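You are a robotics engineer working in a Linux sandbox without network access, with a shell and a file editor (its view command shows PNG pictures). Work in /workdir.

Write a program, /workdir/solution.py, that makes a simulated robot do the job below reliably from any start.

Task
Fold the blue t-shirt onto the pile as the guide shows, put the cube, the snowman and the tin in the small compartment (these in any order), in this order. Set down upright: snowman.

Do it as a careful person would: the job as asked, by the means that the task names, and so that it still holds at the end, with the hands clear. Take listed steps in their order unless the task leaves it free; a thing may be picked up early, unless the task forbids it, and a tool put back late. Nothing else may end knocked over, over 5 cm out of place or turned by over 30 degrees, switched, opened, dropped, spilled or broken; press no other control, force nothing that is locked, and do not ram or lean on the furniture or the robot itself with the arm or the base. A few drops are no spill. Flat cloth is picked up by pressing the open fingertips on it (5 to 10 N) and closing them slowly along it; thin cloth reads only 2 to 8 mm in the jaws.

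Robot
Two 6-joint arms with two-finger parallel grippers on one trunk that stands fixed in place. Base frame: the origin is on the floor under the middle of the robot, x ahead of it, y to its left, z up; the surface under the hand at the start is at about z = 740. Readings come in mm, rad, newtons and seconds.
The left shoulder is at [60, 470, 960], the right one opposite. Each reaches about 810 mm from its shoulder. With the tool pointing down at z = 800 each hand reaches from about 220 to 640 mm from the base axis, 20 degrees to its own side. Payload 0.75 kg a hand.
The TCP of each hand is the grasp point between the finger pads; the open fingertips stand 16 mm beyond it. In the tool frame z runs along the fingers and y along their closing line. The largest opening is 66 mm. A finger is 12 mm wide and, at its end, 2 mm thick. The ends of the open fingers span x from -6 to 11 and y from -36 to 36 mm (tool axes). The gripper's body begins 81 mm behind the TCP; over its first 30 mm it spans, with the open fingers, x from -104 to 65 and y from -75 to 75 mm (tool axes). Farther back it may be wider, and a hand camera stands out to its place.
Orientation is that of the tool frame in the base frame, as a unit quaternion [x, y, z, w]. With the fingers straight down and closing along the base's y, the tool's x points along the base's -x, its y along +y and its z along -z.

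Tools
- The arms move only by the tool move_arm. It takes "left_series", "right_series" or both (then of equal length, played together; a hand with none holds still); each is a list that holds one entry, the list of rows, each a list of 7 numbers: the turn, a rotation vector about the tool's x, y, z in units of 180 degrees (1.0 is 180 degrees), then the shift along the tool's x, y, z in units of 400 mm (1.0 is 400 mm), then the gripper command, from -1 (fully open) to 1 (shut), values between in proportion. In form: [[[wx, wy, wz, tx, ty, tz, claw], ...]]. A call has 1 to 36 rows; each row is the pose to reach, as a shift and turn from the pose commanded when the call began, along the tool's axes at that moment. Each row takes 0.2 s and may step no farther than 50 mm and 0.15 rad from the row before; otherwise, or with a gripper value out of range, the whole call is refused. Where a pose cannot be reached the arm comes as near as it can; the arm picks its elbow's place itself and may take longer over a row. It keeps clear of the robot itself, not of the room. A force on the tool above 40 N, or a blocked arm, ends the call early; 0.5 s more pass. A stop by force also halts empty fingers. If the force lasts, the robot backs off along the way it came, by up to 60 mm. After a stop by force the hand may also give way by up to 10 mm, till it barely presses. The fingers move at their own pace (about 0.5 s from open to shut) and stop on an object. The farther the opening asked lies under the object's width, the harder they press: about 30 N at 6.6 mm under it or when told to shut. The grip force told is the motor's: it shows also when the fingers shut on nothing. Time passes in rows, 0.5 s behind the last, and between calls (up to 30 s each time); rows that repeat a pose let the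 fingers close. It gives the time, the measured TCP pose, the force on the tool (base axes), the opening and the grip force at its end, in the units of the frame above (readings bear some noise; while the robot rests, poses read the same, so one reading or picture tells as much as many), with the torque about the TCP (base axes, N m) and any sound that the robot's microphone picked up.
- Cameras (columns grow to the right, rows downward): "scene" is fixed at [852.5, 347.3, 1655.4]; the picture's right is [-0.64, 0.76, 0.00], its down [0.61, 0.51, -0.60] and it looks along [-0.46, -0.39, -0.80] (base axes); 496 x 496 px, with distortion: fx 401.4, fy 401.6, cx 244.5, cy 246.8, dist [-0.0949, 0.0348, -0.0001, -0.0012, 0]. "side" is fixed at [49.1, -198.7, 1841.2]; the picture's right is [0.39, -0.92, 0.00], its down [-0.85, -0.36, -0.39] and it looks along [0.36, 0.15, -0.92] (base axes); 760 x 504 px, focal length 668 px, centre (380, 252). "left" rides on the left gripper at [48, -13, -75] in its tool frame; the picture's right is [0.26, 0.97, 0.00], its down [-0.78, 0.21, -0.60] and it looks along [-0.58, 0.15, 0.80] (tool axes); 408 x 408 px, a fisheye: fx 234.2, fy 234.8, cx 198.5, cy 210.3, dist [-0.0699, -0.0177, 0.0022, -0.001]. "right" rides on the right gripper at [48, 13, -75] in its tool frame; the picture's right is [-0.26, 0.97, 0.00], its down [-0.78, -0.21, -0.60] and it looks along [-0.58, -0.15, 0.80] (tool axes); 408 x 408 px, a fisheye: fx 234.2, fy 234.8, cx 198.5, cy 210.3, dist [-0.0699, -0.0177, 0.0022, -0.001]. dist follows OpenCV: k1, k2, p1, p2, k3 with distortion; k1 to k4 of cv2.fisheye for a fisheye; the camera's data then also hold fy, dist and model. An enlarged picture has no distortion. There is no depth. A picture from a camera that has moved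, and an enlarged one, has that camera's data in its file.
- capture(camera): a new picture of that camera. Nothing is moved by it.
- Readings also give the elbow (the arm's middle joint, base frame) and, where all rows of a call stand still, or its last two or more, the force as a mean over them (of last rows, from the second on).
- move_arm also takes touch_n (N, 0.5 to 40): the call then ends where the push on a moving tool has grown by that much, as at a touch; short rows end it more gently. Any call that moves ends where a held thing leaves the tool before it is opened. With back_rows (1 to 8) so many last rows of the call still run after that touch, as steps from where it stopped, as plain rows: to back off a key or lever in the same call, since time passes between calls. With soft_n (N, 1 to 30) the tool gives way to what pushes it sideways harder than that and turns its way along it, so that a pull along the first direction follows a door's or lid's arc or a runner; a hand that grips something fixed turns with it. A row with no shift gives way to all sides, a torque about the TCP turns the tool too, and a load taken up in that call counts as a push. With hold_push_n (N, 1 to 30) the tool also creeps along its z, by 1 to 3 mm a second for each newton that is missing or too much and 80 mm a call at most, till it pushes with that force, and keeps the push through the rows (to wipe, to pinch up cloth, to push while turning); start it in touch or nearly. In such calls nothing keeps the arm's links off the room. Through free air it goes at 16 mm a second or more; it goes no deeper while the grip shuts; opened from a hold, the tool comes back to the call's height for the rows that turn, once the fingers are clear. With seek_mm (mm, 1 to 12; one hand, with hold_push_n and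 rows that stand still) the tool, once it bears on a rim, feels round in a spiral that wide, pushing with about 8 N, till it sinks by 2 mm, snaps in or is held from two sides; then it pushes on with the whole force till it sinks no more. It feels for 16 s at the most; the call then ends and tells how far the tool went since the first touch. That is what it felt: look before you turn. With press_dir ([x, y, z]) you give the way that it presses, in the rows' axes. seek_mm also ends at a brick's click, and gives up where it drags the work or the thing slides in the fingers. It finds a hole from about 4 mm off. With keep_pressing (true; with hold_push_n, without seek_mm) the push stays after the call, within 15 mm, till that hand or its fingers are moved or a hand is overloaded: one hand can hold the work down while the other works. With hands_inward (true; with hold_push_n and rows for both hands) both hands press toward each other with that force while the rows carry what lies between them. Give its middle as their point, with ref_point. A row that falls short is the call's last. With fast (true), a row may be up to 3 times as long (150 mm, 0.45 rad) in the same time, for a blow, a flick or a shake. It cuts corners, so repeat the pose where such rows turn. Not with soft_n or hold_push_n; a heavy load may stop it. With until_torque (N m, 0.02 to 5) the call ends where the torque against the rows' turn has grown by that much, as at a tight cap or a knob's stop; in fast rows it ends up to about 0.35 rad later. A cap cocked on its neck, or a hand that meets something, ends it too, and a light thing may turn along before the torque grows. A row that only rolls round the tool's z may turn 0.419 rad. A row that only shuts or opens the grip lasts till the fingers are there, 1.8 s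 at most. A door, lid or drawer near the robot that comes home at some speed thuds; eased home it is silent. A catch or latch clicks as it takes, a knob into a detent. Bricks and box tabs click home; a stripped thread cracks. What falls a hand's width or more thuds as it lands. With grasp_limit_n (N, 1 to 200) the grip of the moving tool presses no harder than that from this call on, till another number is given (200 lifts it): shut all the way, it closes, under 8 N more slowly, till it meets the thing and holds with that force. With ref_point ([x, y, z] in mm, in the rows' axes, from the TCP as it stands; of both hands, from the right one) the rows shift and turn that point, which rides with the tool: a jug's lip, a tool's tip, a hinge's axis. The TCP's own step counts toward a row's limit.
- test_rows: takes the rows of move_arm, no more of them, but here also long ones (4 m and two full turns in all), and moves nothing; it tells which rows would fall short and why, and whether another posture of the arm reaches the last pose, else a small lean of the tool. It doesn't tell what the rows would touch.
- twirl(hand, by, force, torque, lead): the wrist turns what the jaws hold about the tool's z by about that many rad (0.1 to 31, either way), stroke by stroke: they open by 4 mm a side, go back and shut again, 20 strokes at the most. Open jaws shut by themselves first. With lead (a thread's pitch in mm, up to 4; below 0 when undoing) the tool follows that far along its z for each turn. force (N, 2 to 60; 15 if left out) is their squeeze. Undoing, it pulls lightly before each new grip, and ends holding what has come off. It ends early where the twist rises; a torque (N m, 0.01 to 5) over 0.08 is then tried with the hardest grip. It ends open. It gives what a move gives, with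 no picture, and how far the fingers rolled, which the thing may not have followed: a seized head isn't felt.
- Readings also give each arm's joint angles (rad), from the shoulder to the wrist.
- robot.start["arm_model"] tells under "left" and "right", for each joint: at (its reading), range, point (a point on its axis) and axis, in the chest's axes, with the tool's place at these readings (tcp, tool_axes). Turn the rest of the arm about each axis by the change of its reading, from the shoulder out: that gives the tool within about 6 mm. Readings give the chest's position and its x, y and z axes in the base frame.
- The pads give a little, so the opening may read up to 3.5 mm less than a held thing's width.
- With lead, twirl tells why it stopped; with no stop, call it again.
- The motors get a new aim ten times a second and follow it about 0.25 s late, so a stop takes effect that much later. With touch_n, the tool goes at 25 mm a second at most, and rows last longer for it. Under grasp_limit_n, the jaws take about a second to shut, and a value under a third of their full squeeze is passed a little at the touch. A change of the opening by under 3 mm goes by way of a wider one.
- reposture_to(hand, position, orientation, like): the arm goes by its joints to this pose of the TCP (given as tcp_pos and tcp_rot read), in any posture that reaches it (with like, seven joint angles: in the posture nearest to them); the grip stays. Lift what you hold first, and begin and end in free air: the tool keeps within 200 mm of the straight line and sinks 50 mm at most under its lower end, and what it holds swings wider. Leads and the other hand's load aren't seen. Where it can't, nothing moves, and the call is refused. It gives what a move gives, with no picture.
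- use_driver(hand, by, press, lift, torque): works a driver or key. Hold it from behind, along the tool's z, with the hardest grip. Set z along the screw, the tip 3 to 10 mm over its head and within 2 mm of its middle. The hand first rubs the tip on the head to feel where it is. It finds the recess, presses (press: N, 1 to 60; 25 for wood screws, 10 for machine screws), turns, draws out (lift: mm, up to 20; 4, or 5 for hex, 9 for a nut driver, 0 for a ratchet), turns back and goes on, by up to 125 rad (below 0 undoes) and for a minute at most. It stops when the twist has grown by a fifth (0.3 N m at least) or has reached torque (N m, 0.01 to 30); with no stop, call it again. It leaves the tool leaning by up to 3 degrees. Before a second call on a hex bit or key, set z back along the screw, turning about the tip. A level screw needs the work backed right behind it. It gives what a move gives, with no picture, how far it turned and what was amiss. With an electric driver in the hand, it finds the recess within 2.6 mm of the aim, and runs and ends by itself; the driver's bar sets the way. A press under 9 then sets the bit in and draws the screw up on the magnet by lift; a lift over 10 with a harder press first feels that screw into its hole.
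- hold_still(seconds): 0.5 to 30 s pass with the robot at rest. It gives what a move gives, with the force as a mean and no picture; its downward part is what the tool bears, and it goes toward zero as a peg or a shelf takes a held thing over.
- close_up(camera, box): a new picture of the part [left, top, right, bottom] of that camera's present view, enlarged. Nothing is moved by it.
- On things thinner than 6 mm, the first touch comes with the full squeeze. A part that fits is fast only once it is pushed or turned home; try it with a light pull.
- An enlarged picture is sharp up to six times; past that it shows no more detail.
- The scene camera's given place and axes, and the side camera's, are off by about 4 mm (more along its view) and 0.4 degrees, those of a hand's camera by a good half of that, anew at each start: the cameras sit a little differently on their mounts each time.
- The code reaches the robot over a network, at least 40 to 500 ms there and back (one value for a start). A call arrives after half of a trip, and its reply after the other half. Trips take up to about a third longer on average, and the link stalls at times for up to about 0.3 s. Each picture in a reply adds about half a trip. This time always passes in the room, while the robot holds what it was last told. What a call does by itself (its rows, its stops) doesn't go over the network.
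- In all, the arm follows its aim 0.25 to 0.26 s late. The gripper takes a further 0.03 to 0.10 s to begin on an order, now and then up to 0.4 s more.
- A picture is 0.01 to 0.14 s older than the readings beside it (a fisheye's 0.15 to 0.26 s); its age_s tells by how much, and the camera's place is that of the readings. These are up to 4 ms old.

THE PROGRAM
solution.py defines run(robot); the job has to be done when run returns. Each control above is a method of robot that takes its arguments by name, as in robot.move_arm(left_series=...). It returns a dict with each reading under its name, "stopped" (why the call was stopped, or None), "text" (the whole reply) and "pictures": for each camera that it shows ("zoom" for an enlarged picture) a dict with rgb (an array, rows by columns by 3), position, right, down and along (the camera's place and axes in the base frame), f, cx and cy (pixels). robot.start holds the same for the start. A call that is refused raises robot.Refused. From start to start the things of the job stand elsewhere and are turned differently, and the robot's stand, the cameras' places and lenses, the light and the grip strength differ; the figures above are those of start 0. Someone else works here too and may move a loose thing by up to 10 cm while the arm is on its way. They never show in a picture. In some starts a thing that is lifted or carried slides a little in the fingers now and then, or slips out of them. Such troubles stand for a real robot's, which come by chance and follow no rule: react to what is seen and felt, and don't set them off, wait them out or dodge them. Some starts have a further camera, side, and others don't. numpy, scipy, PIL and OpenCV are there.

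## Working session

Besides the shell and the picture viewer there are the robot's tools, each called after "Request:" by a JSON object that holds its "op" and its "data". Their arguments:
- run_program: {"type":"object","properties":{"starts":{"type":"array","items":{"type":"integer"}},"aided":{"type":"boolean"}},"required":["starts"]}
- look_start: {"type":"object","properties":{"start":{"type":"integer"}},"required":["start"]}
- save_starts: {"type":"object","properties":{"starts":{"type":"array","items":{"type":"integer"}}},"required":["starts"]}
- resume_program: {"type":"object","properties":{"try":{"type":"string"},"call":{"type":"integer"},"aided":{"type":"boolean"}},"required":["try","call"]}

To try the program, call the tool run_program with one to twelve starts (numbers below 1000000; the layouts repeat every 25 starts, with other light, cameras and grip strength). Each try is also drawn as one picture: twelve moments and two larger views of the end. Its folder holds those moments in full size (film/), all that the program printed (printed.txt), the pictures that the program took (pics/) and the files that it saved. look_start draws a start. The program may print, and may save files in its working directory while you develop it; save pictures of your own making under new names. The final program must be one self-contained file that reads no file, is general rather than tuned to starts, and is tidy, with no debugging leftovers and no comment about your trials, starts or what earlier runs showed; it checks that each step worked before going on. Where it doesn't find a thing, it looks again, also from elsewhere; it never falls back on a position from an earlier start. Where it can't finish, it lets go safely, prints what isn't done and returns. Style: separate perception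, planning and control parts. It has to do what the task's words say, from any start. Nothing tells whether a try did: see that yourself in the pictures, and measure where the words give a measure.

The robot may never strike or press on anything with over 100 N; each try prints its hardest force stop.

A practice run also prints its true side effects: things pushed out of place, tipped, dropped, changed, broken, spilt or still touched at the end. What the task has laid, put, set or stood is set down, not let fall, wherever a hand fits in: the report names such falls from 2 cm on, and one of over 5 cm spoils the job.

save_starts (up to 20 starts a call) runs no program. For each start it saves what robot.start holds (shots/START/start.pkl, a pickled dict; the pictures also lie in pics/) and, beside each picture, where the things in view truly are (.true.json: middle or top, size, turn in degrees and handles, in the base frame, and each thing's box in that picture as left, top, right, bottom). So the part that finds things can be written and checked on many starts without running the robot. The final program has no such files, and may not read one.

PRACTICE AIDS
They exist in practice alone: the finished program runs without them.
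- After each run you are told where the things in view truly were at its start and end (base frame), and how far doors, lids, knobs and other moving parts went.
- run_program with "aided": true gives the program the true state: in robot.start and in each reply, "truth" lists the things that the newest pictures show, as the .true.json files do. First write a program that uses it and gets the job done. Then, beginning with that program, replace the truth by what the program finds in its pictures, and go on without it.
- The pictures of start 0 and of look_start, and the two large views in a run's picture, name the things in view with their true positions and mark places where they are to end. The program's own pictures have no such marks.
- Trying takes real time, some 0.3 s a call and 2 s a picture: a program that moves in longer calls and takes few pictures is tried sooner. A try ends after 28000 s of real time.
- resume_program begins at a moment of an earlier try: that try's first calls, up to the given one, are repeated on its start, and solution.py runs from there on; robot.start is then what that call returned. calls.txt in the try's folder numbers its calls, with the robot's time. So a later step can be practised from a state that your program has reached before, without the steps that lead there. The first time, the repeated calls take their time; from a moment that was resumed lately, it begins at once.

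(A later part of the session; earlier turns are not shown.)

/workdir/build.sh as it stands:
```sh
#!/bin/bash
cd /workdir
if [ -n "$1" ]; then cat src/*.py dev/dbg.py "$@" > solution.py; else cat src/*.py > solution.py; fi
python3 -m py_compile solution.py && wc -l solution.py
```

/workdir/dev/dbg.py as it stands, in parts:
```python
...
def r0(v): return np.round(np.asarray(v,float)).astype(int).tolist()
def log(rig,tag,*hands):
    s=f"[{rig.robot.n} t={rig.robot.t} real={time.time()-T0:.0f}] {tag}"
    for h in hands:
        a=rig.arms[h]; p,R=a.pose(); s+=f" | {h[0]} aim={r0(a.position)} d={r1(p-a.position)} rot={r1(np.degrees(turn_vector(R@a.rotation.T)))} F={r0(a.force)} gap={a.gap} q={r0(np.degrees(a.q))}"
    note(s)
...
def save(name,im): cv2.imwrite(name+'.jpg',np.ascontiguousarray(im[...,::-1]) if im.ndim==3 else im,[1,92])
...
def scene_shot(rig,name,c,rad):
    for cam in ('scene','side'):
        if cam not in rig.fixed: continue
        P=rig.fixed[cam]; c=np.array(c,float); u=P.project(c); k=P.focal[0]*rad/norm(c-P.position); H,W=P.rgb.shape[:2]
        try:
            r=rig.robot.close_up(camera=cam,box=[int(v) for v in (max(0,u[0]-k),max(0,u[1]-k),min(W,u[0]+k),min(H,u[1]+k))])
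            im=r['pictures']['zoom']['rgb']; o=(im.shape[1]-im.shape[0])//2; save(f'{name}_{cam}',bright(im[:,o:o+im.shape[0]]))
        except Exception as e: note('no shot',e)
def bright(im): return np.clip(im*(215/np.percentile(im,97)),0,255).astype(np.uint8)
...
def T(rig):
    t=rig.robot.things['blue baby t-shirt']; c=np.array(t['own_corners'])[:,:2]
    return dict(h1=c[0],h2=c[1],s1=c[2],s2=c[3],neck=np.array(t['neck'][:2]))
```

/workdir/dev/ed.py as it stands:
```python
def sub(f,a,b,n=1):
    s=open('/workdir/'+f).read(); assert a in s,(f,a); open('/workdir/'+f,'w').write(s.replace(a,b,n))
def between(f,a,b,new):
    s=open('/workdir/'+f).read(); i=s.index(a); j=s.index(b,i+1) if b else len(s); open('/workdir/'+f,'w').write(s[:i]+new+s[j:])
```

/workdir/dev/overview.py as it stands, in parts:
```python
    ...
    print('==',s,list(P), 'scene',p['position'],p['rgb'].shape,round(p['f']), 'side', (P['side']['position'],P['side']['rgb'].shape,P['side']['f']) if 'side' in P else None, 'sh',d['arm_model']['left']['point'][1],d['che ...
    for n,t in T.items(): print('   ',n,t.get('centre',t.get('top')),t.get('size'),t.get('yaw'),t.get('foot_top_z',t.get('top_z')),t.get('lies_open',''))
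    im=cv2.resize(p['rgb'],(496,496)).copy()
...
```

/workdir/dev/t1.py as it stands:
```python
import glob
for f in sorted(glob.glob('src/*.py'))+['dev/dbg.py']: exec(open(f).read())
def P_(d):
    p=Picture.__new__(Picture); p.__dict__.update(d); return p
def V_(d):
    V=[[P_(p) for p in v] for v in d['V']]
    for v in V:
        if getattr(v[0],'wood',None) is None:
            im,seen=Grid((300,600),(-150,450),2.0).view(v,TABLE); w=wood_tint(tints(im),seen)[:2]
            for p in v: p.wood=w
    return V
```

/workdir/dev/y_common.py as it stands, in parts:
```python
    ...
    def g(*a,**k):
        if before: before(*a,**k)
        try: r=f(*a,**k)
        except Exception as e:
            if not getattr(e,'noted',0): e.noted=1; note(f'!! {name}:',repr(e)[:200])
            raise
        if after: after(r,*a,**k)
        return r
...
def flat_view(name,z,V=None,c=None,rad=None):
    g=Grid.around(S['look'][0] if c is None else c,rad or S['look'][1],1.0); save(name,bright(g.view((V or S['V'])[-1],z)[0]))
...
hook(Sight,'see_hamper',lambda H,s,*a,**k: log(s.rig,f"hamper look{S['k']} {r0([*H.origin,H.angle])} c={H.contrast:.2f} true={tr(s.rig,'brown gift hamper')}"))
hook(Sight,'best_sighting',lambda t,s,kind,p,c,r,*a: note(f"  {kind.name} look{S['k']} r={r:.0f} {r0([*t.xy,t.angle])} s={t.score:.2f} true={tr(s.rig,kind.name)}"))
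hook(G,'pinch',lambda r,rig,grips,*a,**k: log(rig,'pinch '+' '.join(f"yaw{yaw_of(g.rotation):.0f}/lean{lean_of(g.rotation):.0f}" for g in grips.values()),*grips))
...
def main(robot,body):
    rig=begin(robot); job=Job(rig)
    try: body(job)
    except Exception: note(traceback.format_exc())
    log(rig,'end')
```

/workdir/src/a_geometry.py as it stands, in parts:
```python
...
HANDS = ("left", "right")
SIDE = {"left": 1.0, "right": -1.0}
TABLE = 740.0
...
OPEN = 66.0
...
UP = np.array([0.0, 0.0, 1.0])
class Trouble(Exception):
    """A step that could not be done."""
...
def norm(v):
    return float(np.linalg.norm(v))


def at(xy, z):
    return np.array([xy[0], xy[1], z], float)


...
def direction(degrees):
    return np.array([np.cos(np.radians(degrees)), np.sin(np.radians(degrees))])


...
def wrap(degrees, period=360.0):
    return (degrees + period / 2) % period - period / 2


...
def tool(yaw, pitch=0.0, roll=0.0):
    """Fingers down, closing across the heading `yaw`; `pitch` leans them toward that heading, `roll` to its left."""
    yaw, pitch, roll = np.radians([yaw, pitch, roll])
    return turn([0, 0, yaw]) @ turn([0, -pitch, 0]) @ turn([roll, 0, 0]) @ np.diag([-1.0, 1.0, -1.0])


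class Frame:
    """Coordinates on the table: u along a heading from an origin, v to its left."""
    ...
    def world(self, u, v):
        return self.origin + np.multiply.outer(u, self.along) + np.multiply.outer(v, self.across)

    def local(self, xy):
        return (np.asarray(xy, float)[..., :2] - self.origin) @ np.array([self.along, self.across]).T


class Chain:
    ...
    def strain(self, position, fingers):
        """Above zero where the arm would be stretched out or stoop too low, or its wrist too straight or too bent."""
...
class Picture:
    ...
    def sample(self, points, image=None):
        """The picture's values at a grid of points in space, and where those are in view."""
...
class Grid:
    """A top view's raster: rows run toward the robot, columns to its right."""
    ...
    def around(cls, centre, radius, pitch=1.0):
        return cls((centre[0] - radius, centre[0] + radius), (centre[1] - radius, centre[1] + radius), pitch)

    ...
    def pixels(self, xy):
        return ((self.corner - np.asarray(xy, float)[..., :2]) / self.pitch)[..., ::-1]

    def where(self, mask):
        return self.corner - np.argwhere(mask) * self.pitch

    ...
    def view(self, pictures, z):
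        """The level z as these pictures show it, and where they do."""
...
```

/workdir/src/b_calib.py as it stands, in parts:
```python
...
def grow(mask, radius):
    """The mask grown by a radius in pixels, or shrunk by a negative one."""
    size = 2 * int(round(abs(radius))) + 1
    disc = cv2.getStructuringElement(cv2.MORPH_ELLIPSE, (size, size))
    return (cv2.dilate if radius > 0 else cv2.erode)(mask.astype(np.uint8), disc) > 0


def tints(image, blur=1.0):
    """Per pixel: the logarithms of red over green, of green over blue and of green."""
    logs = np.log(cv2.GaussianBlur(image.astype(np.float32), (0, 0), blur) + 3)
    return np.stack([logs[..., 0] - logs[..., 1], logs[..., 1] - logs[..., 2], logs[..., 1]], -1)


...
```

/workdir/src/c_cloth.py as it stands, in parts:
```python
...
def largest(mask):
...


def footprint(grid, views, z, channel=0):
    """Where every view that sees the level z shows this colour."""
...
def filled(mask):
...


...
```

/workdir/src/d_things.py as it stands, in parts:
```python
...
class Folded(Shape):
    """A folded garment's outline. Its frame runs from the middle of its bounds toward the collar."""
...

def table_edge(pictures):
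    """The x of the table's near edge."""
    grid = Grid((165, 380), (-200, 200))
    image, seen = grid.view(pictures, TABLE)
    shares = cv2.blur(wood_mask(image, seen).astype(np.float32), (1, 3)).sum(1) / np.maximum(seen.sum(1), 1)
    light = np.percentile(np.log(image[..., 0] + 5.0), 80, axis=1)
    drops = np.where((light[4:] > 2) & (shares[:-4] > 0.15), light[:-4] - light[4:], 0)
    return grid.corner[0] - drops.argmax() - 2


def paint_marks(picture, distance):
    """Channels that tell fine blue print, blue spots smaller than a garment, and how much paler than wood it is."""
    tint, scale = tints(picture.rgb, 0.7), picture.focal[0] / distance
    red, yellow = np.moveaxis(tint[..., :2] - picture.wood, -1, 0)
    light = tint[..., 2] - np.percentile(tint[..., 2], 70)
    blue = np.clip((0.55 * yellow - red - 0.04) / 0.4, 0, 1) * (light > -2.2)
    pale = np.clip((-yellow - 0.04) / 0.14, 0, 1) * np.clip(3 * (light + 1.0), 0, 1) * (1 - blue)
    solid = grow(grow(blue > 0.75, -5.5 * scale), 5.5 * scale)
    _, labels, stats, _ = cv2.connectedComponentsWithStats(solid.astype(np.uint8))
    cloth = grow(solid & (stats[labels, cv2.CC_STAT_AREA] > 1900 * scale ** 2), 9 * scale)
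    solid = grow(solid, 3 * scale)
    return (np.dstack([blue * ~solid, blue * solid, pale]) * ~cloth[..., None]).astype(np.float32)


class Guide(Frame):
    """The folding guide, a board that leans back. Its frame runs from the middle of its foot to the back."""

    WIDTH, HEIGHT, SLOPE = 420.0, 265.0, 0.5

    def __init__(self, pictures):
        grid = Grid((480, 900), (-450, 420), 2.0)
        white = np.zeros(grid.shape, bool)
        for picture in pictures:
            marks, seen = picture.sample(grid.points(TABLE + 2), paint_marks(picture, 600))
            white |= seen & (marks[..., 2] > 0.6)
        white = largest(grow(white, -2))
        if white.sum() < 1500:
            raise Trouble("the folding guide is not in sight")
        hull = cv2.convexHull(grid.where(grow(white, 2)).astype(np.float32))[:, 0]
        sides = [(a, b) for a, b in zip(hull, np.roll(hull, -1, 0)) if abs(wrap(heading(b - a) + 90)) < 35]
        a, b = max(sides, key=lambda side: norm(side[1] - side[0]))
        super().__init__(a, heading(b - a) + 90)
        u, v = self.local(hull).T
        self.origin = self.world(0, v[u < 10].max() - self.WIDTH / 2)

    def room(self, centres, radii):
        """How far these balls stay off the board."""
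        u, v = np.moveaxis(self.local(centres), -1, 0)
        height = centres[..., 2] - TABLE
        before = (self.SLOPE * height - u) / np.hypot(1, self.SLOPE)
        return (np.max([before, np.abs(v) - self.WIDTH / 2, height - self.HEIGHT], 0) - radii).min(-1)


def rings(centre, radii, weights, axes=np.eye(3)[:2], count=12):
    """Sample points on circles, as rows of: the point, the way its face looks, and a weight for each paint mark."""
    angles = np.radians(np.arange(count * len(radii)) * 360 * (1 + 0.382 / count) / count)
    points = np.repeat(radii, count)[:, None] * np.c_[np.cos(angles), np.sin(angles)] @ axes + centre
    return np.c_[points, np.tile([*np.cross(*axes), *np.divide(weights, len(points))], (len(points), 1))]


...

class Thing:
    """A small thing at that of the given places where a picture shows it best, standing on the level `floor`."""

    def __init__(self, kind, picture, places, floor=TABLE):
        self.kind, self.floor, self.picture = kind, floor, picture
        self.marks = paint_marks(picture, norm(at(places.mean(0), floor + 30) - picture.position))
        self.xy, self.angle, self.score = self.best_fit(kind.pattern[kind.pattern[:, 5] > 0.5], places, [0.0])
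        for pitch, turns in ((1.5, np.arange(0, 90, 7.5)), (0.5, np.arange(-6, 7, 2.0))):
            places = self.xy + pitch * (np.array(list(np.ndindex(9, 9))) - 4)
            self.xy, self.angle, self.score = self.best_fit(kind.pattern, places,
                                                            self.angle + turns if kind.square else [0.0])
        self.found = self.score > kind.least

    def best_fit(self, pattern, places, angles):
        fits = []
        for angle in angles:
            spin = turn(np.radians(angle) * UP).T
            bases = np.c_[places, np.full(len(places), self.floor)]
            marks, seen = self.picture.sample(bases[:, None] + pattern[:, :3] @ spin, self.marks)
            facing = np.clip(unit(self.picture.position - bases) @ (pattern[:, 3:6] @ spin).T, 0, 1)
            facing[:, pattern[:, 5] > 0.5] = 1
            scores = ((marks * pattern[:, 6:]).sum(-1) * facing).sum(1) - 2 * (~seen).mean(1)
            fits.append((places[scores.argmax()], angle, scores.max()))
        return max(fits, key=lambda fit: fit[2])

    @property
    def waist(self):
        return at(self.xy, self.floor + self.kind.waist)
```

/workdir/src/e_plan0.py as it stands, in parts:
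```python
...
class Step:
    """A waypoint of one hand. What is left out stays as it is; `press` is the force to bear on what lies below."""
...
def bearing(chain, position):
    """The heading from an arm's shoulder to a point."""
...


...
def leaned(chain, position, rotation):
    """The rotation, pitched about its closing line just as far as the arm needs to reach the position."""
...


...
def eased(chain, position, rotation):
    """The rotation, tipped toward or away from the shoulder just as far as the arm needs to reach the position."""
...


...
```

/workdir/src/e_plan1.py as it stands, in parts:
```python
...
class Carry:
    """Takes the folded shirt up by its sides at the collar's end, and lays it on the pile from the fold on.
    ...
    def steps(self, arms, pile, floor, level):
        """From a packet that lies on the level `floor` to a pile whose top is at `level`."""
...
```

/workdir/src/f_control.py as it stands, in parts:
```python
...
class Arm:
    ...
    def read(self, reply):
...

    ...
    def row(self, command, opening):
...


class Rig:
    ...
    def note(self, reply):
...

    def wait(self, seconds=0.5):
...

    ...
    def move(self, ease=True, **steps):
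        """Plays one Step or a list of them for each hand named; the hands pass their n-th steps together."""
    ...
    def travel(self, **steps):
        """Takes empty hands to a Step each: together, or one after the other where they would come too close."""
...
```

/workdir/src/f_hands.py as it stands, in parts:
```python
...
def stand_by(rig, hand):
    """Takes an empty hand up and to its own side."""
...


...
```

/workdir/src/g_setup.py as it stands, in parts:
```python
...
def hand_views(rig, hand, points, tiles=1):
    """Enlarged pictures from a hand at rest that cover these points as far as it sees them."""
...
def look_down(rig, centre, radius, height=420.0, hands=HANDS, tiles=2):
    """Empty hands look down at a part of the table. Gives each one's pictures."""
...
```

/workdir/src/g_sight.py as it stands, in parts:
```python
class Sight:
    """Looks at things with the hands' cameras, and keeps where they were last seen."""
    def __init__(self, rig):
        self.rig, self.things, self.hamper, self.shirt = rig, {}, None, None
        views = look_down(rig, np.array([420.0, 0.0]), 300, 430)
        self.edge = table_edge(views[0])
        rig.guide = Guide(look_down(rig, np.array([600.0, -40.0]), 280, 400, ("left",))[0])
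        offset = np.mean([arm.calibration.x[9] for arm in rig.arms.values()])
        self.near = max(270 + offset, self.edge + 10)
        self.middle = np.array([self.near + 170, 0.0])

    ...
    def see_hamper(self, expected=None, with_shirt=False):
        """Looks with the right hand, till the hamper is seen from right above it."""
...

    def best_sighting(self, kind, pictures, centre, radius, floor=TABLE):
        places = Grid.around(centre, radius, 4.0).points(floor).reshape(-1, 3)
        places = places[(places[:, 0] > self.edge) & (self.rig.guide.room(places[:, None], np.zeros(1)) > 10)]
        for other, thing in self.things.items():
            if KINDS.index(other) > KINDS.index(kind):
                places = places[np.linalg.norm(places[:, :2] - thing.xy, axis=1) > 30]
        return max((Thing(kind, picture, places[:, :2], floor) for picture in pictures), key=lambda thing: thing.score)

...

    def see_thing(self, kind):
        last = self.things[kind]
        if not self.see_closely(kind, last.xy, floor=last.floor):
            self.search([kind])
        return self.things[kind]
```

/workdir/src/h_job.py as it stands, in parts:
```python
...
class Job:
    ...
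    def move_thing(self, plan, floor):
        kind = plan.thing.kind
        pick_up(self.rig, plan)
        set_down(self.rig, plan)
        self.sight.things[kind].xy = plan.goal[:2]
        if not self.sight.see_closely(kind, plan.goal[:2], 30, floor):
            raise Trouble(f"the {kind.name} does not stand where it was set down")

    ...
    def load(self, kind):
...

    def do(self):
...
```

View /workdir/tmp/m.png

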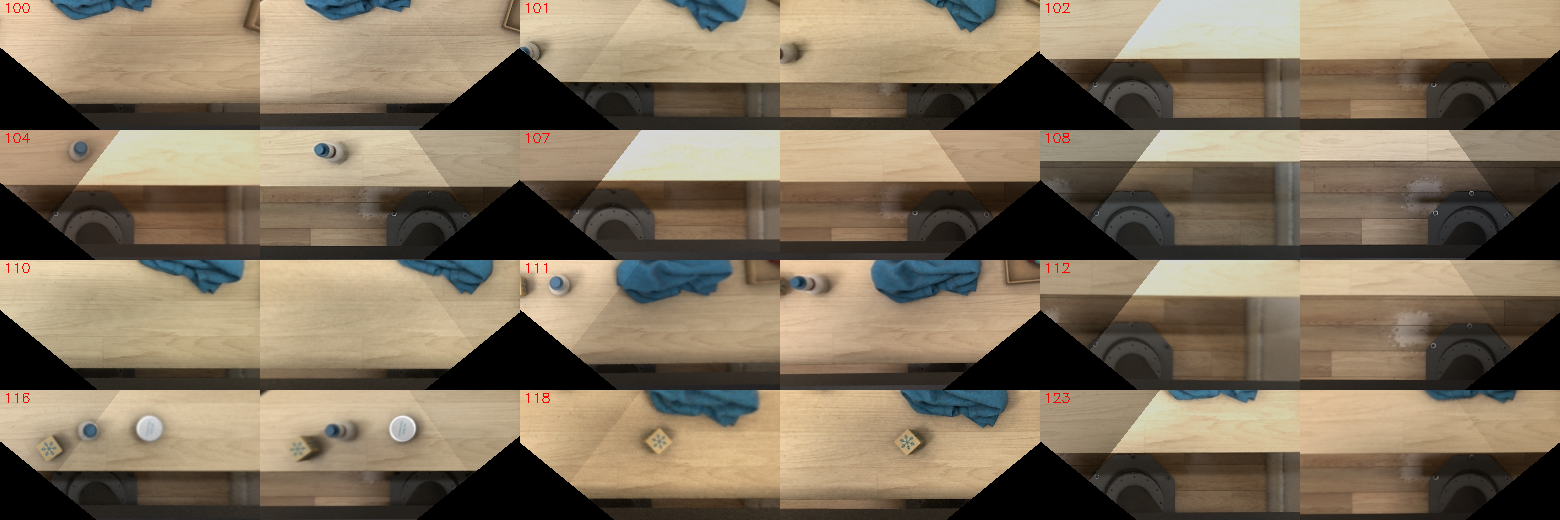

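View /workdir/tmp/n.png

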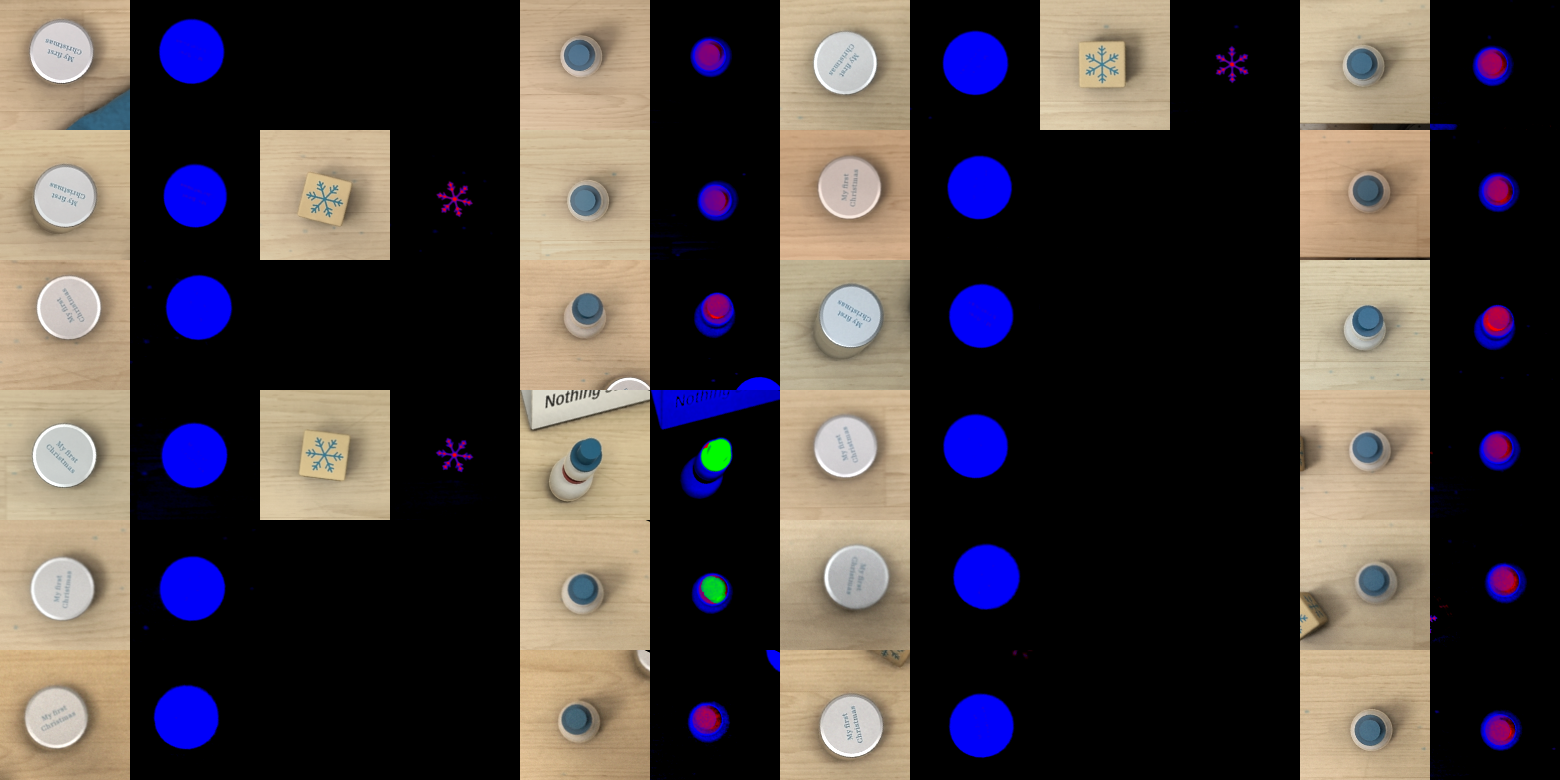

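```bash
cd /workdir; python3 - <<'E'
exec(open('dev/ed.py').read())
f='src/d_things.py'
between(f,'def table_edge','class Guide','''def table_edge(pictures):
    """The x of the table's near edge: where, toward the robot, the light first falls off across a whole row."""
    grid, drops = Grid((165, 400), (-200, 200)), []
    for picture in pictures:
        image, seen = grid.view([picture], TABLE)
        light = np.log(image[..., 0] + 5.0)
        drops.append(np.where(seen[:-5] & seen[5:], light[:-5] - light[5:], np.nan))
    drops = np.hstack(drops)
    shares = (drops > 0.25).sum(1) / np.maximum((~np.isnan(drops)).sum(1), 100)
    return grid.corner[0] - (shares > min(0.6, 0.9 * shares.max())).argmax() - 4


def paint_marks(picture, distance):
    """Channels for fine blue print, blue spots smaller than a garment, and what is paler or yellower than the table."""
    tint, scale = tints(picture.rgb, 0.7), picture.focal[0] / distance
    red, yellow = np.moveaxis(tint[..., :2] - picture.wood, -1, 0)
    light = tint[..., 2] - np.percentile(tint[..., 2], 70)
    blue = np.clip((0.55 * yellow - red - 0.04) / 0.22, 0, 1) * (light > -2.2)
    pale = np.clip((-yellow - 0.04) / 0.14, 0, 1) * np.clip(3 * (light + 1.0), 0, 1) * (1 - blue)
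    warm = np.clip((yellow - 0.02) / 0.1, 0, 1) * (light > -1.2)
    solid = grow(grow((blue > 0.6) & (light < -0.35), -6 * scale), 6 * scale)
    _, labels, stats, _ = cv2.connectedComponentsWithStats(solid.astype(np.uint8))
    cloth = grow(solid & (stats[labels, cv2.CC_STAT_AREA] > 1900 * scale ** 2), 12 * scale)
    solid = grow(solid, 4 * scale)
    return (np.dstack([blue * ~solid * ~cloth, blue * solid * ~cloth, pale * ~cloth, warm])).astype(np.float32)


''')
between(f,'def rings','class Thing','''def rings(centre, radii, axes=np.eye(3)[:2], square=False, lace=0.0, spot=0.0, pale=0.0, warm=0.0):
    """Sample points on circles or squares, as rows of: the point, the way its face looks, and a weight for each mark."""
    count = 24 if square else 14
    angles = np.radians((np.arange(count * len(radii)) + 0.5) * 360 * (1 + (not square) * 0.382 / count) / count)
    ways = np.c_[np.cos(angles), np.sin(angles)]
    ways /= np.abs(ways).max(1, keepdims=True) if square else 1
    points = np.repeat(radii, count)[:, None] * ways @ axes + centre
    weights = np.array([lace, spot, pale, warm]) / len(points)
    return np.c_[points, np.tile([*np.cross(*axes), *weights], (len(points), 1))]


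def cube_face(normal, along):
    axes, centre = np.array([along, np.cross(normal, along)], float), 18 * (UP + normal)
    return np.r_[rings(centre, [2.0, 6.0, 9.5, 12.0], axes, lace=1.5), rings(centre, [17.0], axes, True, lace=-1.5)]


class Kind:
    """A small thing: its width, its height, the height to hold it at, and the pattern that it shows from above."""

    def __init__(self, name, width, height, waist, least, pattern, square=False):
        self.name, self.width, self.height, self.waist = name, width, height, waist
        self.least, self.pattern, self.square = least, np.vstack(pattern), square


SNOWMAN = Kind("snowman", 40.0, 62.0, 21.0, 0.7,
               [rings(54 * UP, [3.0, 7.0, 10.5], spot=0.8), rings(54 * UP, [16.0, 21.0], spot=-1.2),
                rings(19 * UP, [12.0, 17.0], spot=0.4, pale=0.4), rings(19 * UP, [25.0], pale=-0.3)])
TIN = Kind("tin", 50.0, 24.0, 20.0, 0.55, [rings(24 * UP, [6.0, 13.0, 18.0, 22.0], lace=0.7, spot=-1.0, pale=1.0),
                                           rings(24 * UP, [27.0, 31.0], spot=-1.5, pale=-1.0)])
CUBE = Kind("cube", 36.0, 36.0, 23.0, 0.4,
            [cube_face(UP, (1, 0, 0)), *[cube_face(at(direction(a), 0), UP) for a in range(0, 360, 90)],
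             rings(36 * UP, [8.0, 20.0], spot=-1.0, pale=-0.4), rings(10 * UP, [42.0], lace=-1.0),
             rings(36 * UP, [14.5, 16.5], square=True, warm=0.5), rings(36 * UP, [19.5, 21.5], square=True, warm=-0.5)],
            square=True)
KINDS = (TIN, CUBE, SNOWMAN)


''')
E
cat > dev/v16.py <<'E'
exec(open('dev/t1.py').read()); import collections
run=sys.argv[1] if len(sys.argv)>1 else '016'; res=collections.defaultdict(list)
for d in sorted(glob.glob(f'runs/{run}_start*')):
    fs=sorted(glob.glob(d+'/look*.pkl')); D=pickle.load(open(fs[0],'rb')); V=V_(D); edge=table_edge(V[0]+V[1]); print(d[-3:],edge,end='; ')
    Gd=Guide(V_(pickle.load(open(fs[1],'rb')))[0]); me=type('S',(),dict(edge=edge,things={},rig=type('R',(),dict(guide=Gd))))
    for f in fs[3:13]:
        D=pickle.load(open(f,'rb')); c,r,h,hands=D['look']
        if hands!=('left',): continue
        for k in KINDS:
            t=D['things'][k.name]; T=Sight.best_sighting(me,k,V_(D)[0],c,r-25); e=T.xy-t['centre'][:2]; inside=norm(c-t['centre'][:2])<r-45
            res[k.name,h,'hit' if norm(e)<25 else 'miss' if inside else 'none'].append((round(float(T.score),2),d[-3:]+f[-7:-4],int(wrap(T.angle-t['yaw'],90)) if k.square else ''))
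print()
for k in sorted(res): v=sorted(res[k]); print(k,len(v),(v[:5] if k[2]=='hit' else v[::-1][:4]),'med',v[len(v)//2][0], [x[2] for x in v] if k[0]=='cube' and k[2]=='hit' else '')
E
time python3 dev/v16.py
```

```text
100 195.0; 101 236.0; 102 284.0; 104 289.0; 107 298.0; 108 339.0; 110 185.0; 111 194.0; 112 330.0; 116 240.0; 118 184.0; 123 276.0; 
('cube', 250, 'hit') 7 [(0.23, '111007', -1), (0.67, '116013', 5), (0.68, '116006', 7), (0.68, '116009', 7), (0.7, '110011', -4)] med 0.68 [-1, 5, 7, 7, -4, -2, -5]
('cube', 250, 'none') 37 [(0.1, '107012', -19), (0.06, '107011', -17), (0.05, '104011', 25), (0.05, '101013', 4)] med 0.02 
('cube', 420, 'hit') 21 [(0.16, '112010', 4), (0.17, '116012', -21), (0.22, '110005', -4), (0.25, '104010', 2), (0.26, '116005', 1)] med 0.34 [4, -21, -4, 2, 1, -14, 0, -27, 29, -26, -16, 27, 6, -14, -1, -2, -3, 0, 14, -31, 1]
('cube', 420, 'miss') 16 [(1.21, '104005', -39), (1.18, '101012', -21), (1.1, '100013', 20), (1.09, '112005', -44)] med 1.02 
('cube', 420, 'none') 23 [(1.1, '123012', -20), (0.98, '110008', -23), (0.72, '123007', -9), (0.69, '100008', -2)] med 0.33 
('snowman', 250, 'hit') 21 [(0.56, '118008', ''), (0.85, '107012', ''), (0.95, '100006', ''), (0.96, '100009', ''), (0.97, '123010', '')] med 1.01 
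('snowman', 250, 'none') 23 [(0.55, '118013', ''), (0.29, '102007', ''), (0.27, '123006', ''), (0.27, '116007', '')] med 0.27 
('snowman', 420, 'hit') 28 [(0.07, '101010', ''), (0.12, '111010', ''), (0.14, '102011', ''), (0.17, '108012', ''), (0.19, '123012', '')] med 0.91 
('snowman', 420, 'miss') 13 [(0.68, '100013', ''), (0.38, '112005', ''), (0.3, '102005', ''), (0.27, '123005', '')] med 0.26 
('snowman', 420, 'none') 19 [(0.59, '111013', ''), (0.55, '104013', ''), (0.28, '102012', ''), (0.28, '102008', '')] med 0.26 
('tin', 250, 'hit') 13 [(0.9, '107012', ''), (0.99, '110007', ''), (1.0, '100007', ''), (1.0, '101008', ''), (1.0, '102007', '')] med 1.0 
('tin', 250, 'none') 31 [(0.39, '107008', ''), (0.19, '110011', ''), (0.19, '102006', ''), (0.19, '101007', '')] med 0.02 
('tin', 420, 'hit') 41 [(0.44, '112011', ''), (0.48, '116005', ''), (0.54, '116011', ''), (0.75, '112012', ''), (0.75, '123011', '')] med 0.94 
('tin', 420, 'none') 19 [(0.71, '111013', ''), (0.7, '110008', ''), (0.7, '104010', ''), (0.62, '123012', '')] med 0.26 
real	1m33.939s
user	2m7.421s
sys	0m8.676s
```

```bash
cd /workdir; cat > dev/v17.py <<'E'
exec(open('dev/t1.py').read()); rows=[]; run=sys.argv[1]
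for item in sys.argv[2:]:
    name,code=item.split(':'); k={k.name[0]:k for k in KINDS}[name]
    D=pickle.load(open(f'runs/{run}_start{code[:3]}/look{code[3:]}.pkl','rb')); p=V_(D)[0][0]; c=np.array(D['things'][k.name]['centre'])
    T=Thing(k,p,Grid.around(c,30,3.).points(0)[...,:2].reshape(-1,2),D['things'][k.name]['foot_top_z'][0]); g=Grid.around(c,50,0.5); pts=g.points(T.floor+k.height-(8 if k is SNOWMAN else 0)); im=bright(p.sample(pts)[0]); m=p.sample(pts,T.marks)[0]
    if k.square: cv2.polylines(im,[np.int32(g.pixels(Frame(T.xy,T.angle).world(np.array([18,18,-18,-18]),np.array([18,-18,-18,18]))))],1,(255,0,0))
    else: cv2.circle(im,tuple(r0(g.pixels(T.xy))),k is TIN and 50 or 26,(255,0,0))
    cv2.putText(im,f'{code} {T.score:.2f}',(3,14),0,0.5,(0,0,0))
    rows.append(np.vstack([im,(m[...,:3]*250).astype(np.uint8),(m[...,[3,3,3]]*250).astype(np.uint8)]))
cv2.imwrite('tmp/m.png',np.hstack(rows)[...,::-1])
E
python3 dev/v17.py 016 c:111007 c:116013 c:110011 c:107009 s:118008 s:118013 s:107012 t:107012
```

```text
<string>:38: RuntimeWarning: divide by zero encountered in scalar divide
<string>:38: RuntimeWarning: invalid value encountered in multiply
<string>:38: RuntimeWarning: invalid value encountered in cast
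```

View /workdir/tmp/m.png

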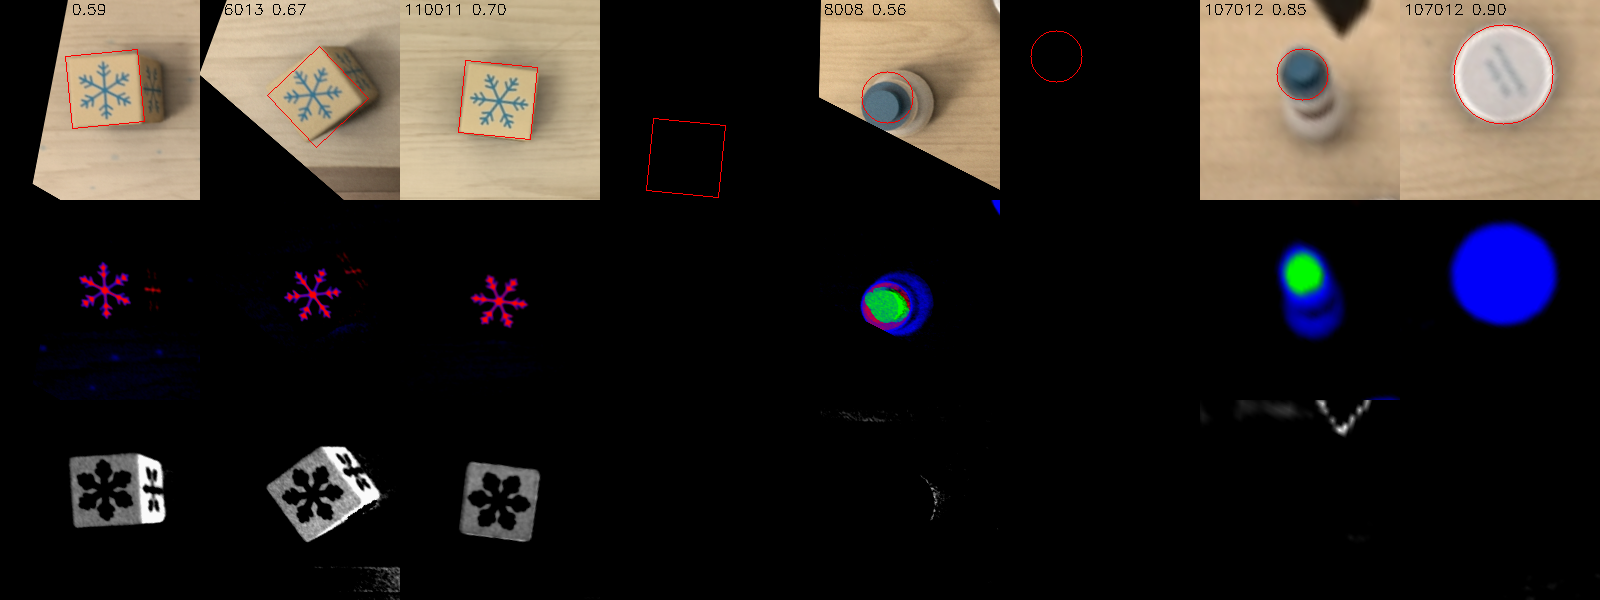

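```bash
cd /workdir; python3 - <<'E'
exec(open('dev/ed.py').read())
f='src/d_things.py'
sub(f,'(blue > 0.6) & (light < -0.35)','blue > 0.6')
sub(f,'np.clip((yellow - 0.02) / 0.1, 0, 1)','np.clip((yellow - 0.02) / 0.06, 0, 1)')
sub(f,'''class Kind:''','''def snowflake(centre):
    """Its six arms, and the gaps between them."""
    return np.array([[*(centre + radius * at(direction(angle), 0)), *UP, -0.02 if angle % 60 else 0.02, 0, 0, 0]
                     for angle in range(0, 360, 30) for radius in (8.0, 10.5, 13.0)])


class Kind:''')
sub(f,'''        self.least, self.pattern, self.square = least, np.vstack(pattern), square
''','''        self.least, self.pattern, self.square = least, np.vstack(pattern), square
''')
sub(f,'''             rings(36 * UP, [8.0, 20.0], spot=-1.0, pale=-0.4), rings(10 * UP, [42.0], lace=-1.0),
''','''             snowflake(36 * UP), rings(36 * UP, [8.0, 20.0], spot=-1.5, pale=-0.8), rings(10 * UP, [42.0], lace=-1.0),
''')
sub(f,'np.arange(0, 90, 7.5)','np.arange(0, 180, 7.5)')
sub(f,'CUBE = Kind("cube", 36.0, 36.0, 23.0, 0.4,','CUBE = Kind("cube", 36.0, 36.0, 23.0, 0.45,')
f='src/g_sight.py'
between(f,'    def best_sighting','    def see_thing','''    def best_sighting(self, kind, pictures, centre, radius, floor=TABLE, skip=()):
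        places = Grid.around(centre, radius, 4.0).points(floor).reshape(-1, 3)
        keep = (places[:, 0] > self.edge) & (self.rig.guide.room(places[:, None], np.zeros(1)) > 10)
        for point in skip:
            keep &= np.linalg.norm(places[:, :2] - point, axis=1) > 45
        places = places[keep if keep.any() else slice(1), :2]
        return max((Thing(kind, picture, places, floor) for picture in pictures), key=lambda thing: thing.score)

    def see_closely(self, kinds, centre, radius, floor=TABLE):
        """Looks with the left hand from close above, for one of these kinds of things. Gives the thing, or None."""
        for _ in range(3):
            pictures = look_down(self.rig, centre, radius + 40, 250, ("left",), 1)[0]
            thing = max((self.best_sighting(kind, pictures, centre, radius, floor) for kind in kinds),
                        key=lambda thing: thing.score / thing.kind.least)
            if norm(thing.xy - centre) < 30 or thing.score < 0.6 * thing.kind.least:
                break
            centre, radius = thing.xy, 45
        if not thing.found:
            return None
        self.things[thing.kind] = thing
        return thing

    def search(self, kinds):
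        """Looks over the table from one place after another, and closely at what might be one of these things."""
        missing = list(kinds)
        for shift in ((20, 220), (-70, 60), (60, 420), (130, 80), (-90, 330), (0, -120), (0, 560)):
            centre = self.middle + shift
            pictures = look_down(self.rig, centre, 260, 420, ("left",), 2)[0]
            checked = [thing.xy for kind, thing in self.things.items() if kind not in missing]
            for _ in range(5):
                guess = max((self.best_sighting(kind, pictures, centre, 240, skip=checked) for kind in KINDS),
                            key=lambda thing: thing.score)
                if guess.score < 0.2:
                    break
                thing = self.see_closely(KINDS, guess.xy, 45)
                checked.append(guess.xy)
                missing = [kind for kind in missing if not thing or kind is not thing.kind]
                if not missing:
                    return
        raise Trouble(f"the {missing[0].name} is not in sight")

''')
sub(f,'if not self.see_closely(kind, last.xy, floor=last.floor):','if not self.see_closely([kind], last.xy, 120, last.floor):')
sub(f,'table_edge(views[0])','table_edge(views[0] + views[1])')
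sub('src/h_job.py','see_closely(kind, plan','see_closely([kind], plan')
sub('dev/y_common.py','lambda t,s,kind,p,c,r,*a: note(','lambda t,s,kind,p,c,r,*a,**k: t.score>0.3 and note(')
E
python3 dev/v16.py | grep -v 420; grep -E "plan snowman" -B3 -A6 runs/016_start107/log.txt | cut -c1-170
```

```text
100 195.0; 101 236.0; 102 284.0; 104 289.0; 107 298.0; 108 339.0; 110 185.0; 111 194.0; 112 330.0; 116 240.0; 118 184.0; 123 276.0; 
('cube', 250, 'hit') 7 [(0.37, '111007', -1), (1.03, '116013', 1), (1.04, '116009', 1), (1.06, '116006', 1), (1.12, '101007', -1)] med 1.06 [-1, 1, 1, 1, -1, 0, -1]
('cube', 250, 'none') 37 [(0.14, '107012', -19), (0.09, '107011', -17), (0.09, '104011', 25), (0.08, '101013', 4)] med 0.03 
('snowman', 250, 'hit') 21 [(0.56, '118008', ''), (0.85, '107012', ''), (0.95, '100006', ''), (0.96, '100009', ''), (0.97, '123010', '')] med 1.01 
('snowman', 250, 'none') 23 [(0.29, '102007', ''), (0.27, '123006', ''), (0.27, '116007', ''), (0.27, '112008', '')] med 0.05 
('tin', 250, 'hit') 13 [(0.9, '107012', ''), (0.99, '110007', ''), (1.0, '100007', ''), (1.0, '101008', ''), (1.0, '102007', '')] med 1.0 
('tin', 250, 'none') 31 [(0.39, '107008', ''), (0.19, '110011', ''), (0.19, '102006', ''), (0.19, '101007', '')] med 0.02 
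  snowman look28 r=60 [626, -57, 0] s=0.41 true=([524, 392, 771], -152.0, 0)
  snowman look29 r=240 [506, -96, 0] s=0.55 true=([524, 392, 771], -152.0, 0)
  snowman look30 r=60 [504, -105, 0] s=0.73 true=([524, 392, 771], -152.0, 0)
plan snowman cost=379 lean=50 yaw=-45->-44 goal=[481, 481, 740]
!! pick_up: Trouble('the fingers missed the snowman')
[191 t=265.4 real=317] free_hands
[192 t=267.2 real=318] park
  snowman look31 r=120 [592, -90, 0] s=0.49 true=([524, 392, 771], -152.0, 0)
  snowman look32 r=240 [622, -4, 0] s=0.70 true=([524, 392, 771], -152.0, 0)
  snowman look33 r=60 [624, -60, 0] s=0.44 true=([524, 392, 771], -152.0, 0)
```

```bash
cd /workdir; python3 - <<'E'
exec(open('dev/ed.py').read())
f='src/d_things.py'
sub(f,'''    cloth = grow(solid & (stats[labels, cv2.CC_STAT_AREA] > 1900 * scale ** 2), 12 * scale)
''','''    large = stats[:, cv2.CC_STAT_AREA] > 1900 * scale ** 2
    large[np.r_[labels[0], labels[-1], labels[:, 0], labels[:, -1]]] = True
    cloth = grow(solid & large[labels], 12 * scale)
''')
sub('src/g_sight.py','max(270 + offset, self.edge + 10)','max(270 + offset, min(self.edge + 10, 322 + offset))')
E
cat > dev/z_smooth.py <<'E'
def pile_frame(job):
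    H=job.sight.hamper; return Frame(H.world(*job.pile[0]),H.angle+job.pile[1])
def low_view(rig,hand,name,c,z):
    arm=rig.arms[hand]; toward=bearing(arm.chain,c); stand_by(rig,'left' if hand=='right' else 'right')
    for back in range(200,330,10):
        eye=at(np.array(c[:2])-back*direction(toward),z+125); rot=tool(toward,np.degrees(np.arctan2(back,125))-18); p=eye-rot@(48,0,-91)
        if arm.chain.strain(p,rot[:,2])<0: break
    else: eye=at(np.array(c[:2])-200*direction(toward),z+150); rot=eased(arm.chain,eye,tool(toward,25)); p=eye-rot@(48,0,-91); rot=eased(arm.chain,p,rot)
    rig.travel(**{hand:Step(p,rot,OPEN)}); rig.wait(); ring=np.array([at(c[:2]+115*direction(a),z) for a in range(0,360,20)])
    save(name,bright(hand_views(rig,hand,ring)[0].rgb))
def measure(job,name):
    rig=job.rig; P=pile_frame(job); V=look_down(rig,P.origin,170,380,tiles=1); flat_view(name,795,V,P.origin,130); g=Grid.around(P.origin,140)
    B=Folded(g.where(filled(largest(footprint(g,V,792)))),P.angle); T=rig.robot.things; t=T['blue baby t-shirt']; teal=T['folded teal baby t-shirt']
    F=Frame(teal['centre'],teal['yaw']+90); note(name,'look',S['k'],'blue',r0([*P.local(B.frame.origin),B.frame.angle-P.angle,B.length,B.width]),'top',t['top_z'],'corners',r0(F.local(np.array(t['corners']))),'neck',r0(F.local(t['neck'])))
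    low_view(rig,'left',name+'_low',P.origin,795)
def smooth(job):
    rig=job.rig; measure(job,'pile0'); P=pile_frame(job); mode=rig.number%2
    for hand in HANDS:
        arm=rig.arms[hand]; steps=[]; stand_by(rig,'left' if hand=='right' else 'right')
        for u in (-48,0,48):
            p=P.world(u,-SIDE[hand]*24); rot=eased(arm.chain,at(p,800),leaned(arm.chain,at(p,800),tool(P.angle-180)))
            a,b=(56,56) if mode==0 else (10,66)
            steps+=[Step(at(p,845),rot,a),Step(at(p,789+3*mode),speed=110),Step(opening=b,seconds=0.3+0.4*mode),Step(at(p,845),speed=200)]
        rig.travel(**{hand:steps[0]}); rig.move(**{hand:steps[1:]})
    note('smooth mode',mode); measure(job,'pile1')
Job.smooth=smooth
def laid(r,rig,*a): scene_shot(rig,'t_laid',at((rig.arms['left'].position+rig.arms['right'].position)/2,800),170)
def body(job):
    v=job.rig.number%3; Carry.BITE,Carry.SCOOP,Carry.SPREAD=[(28.,30.,0.),(22.,36.,0.),(24.,30.,5.)][v]; note('carry variant',v)
    job.do()
    for h in HANDS: stand_by(job.rig,h)
    job.sight.see_hamper(with_shirt=True); flat_view('final',770)
def run(robot): main(robot,body)
E
./build.sh dev/y_common.py dev/z_smooth.py
```

```text
2175 solution.py
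```

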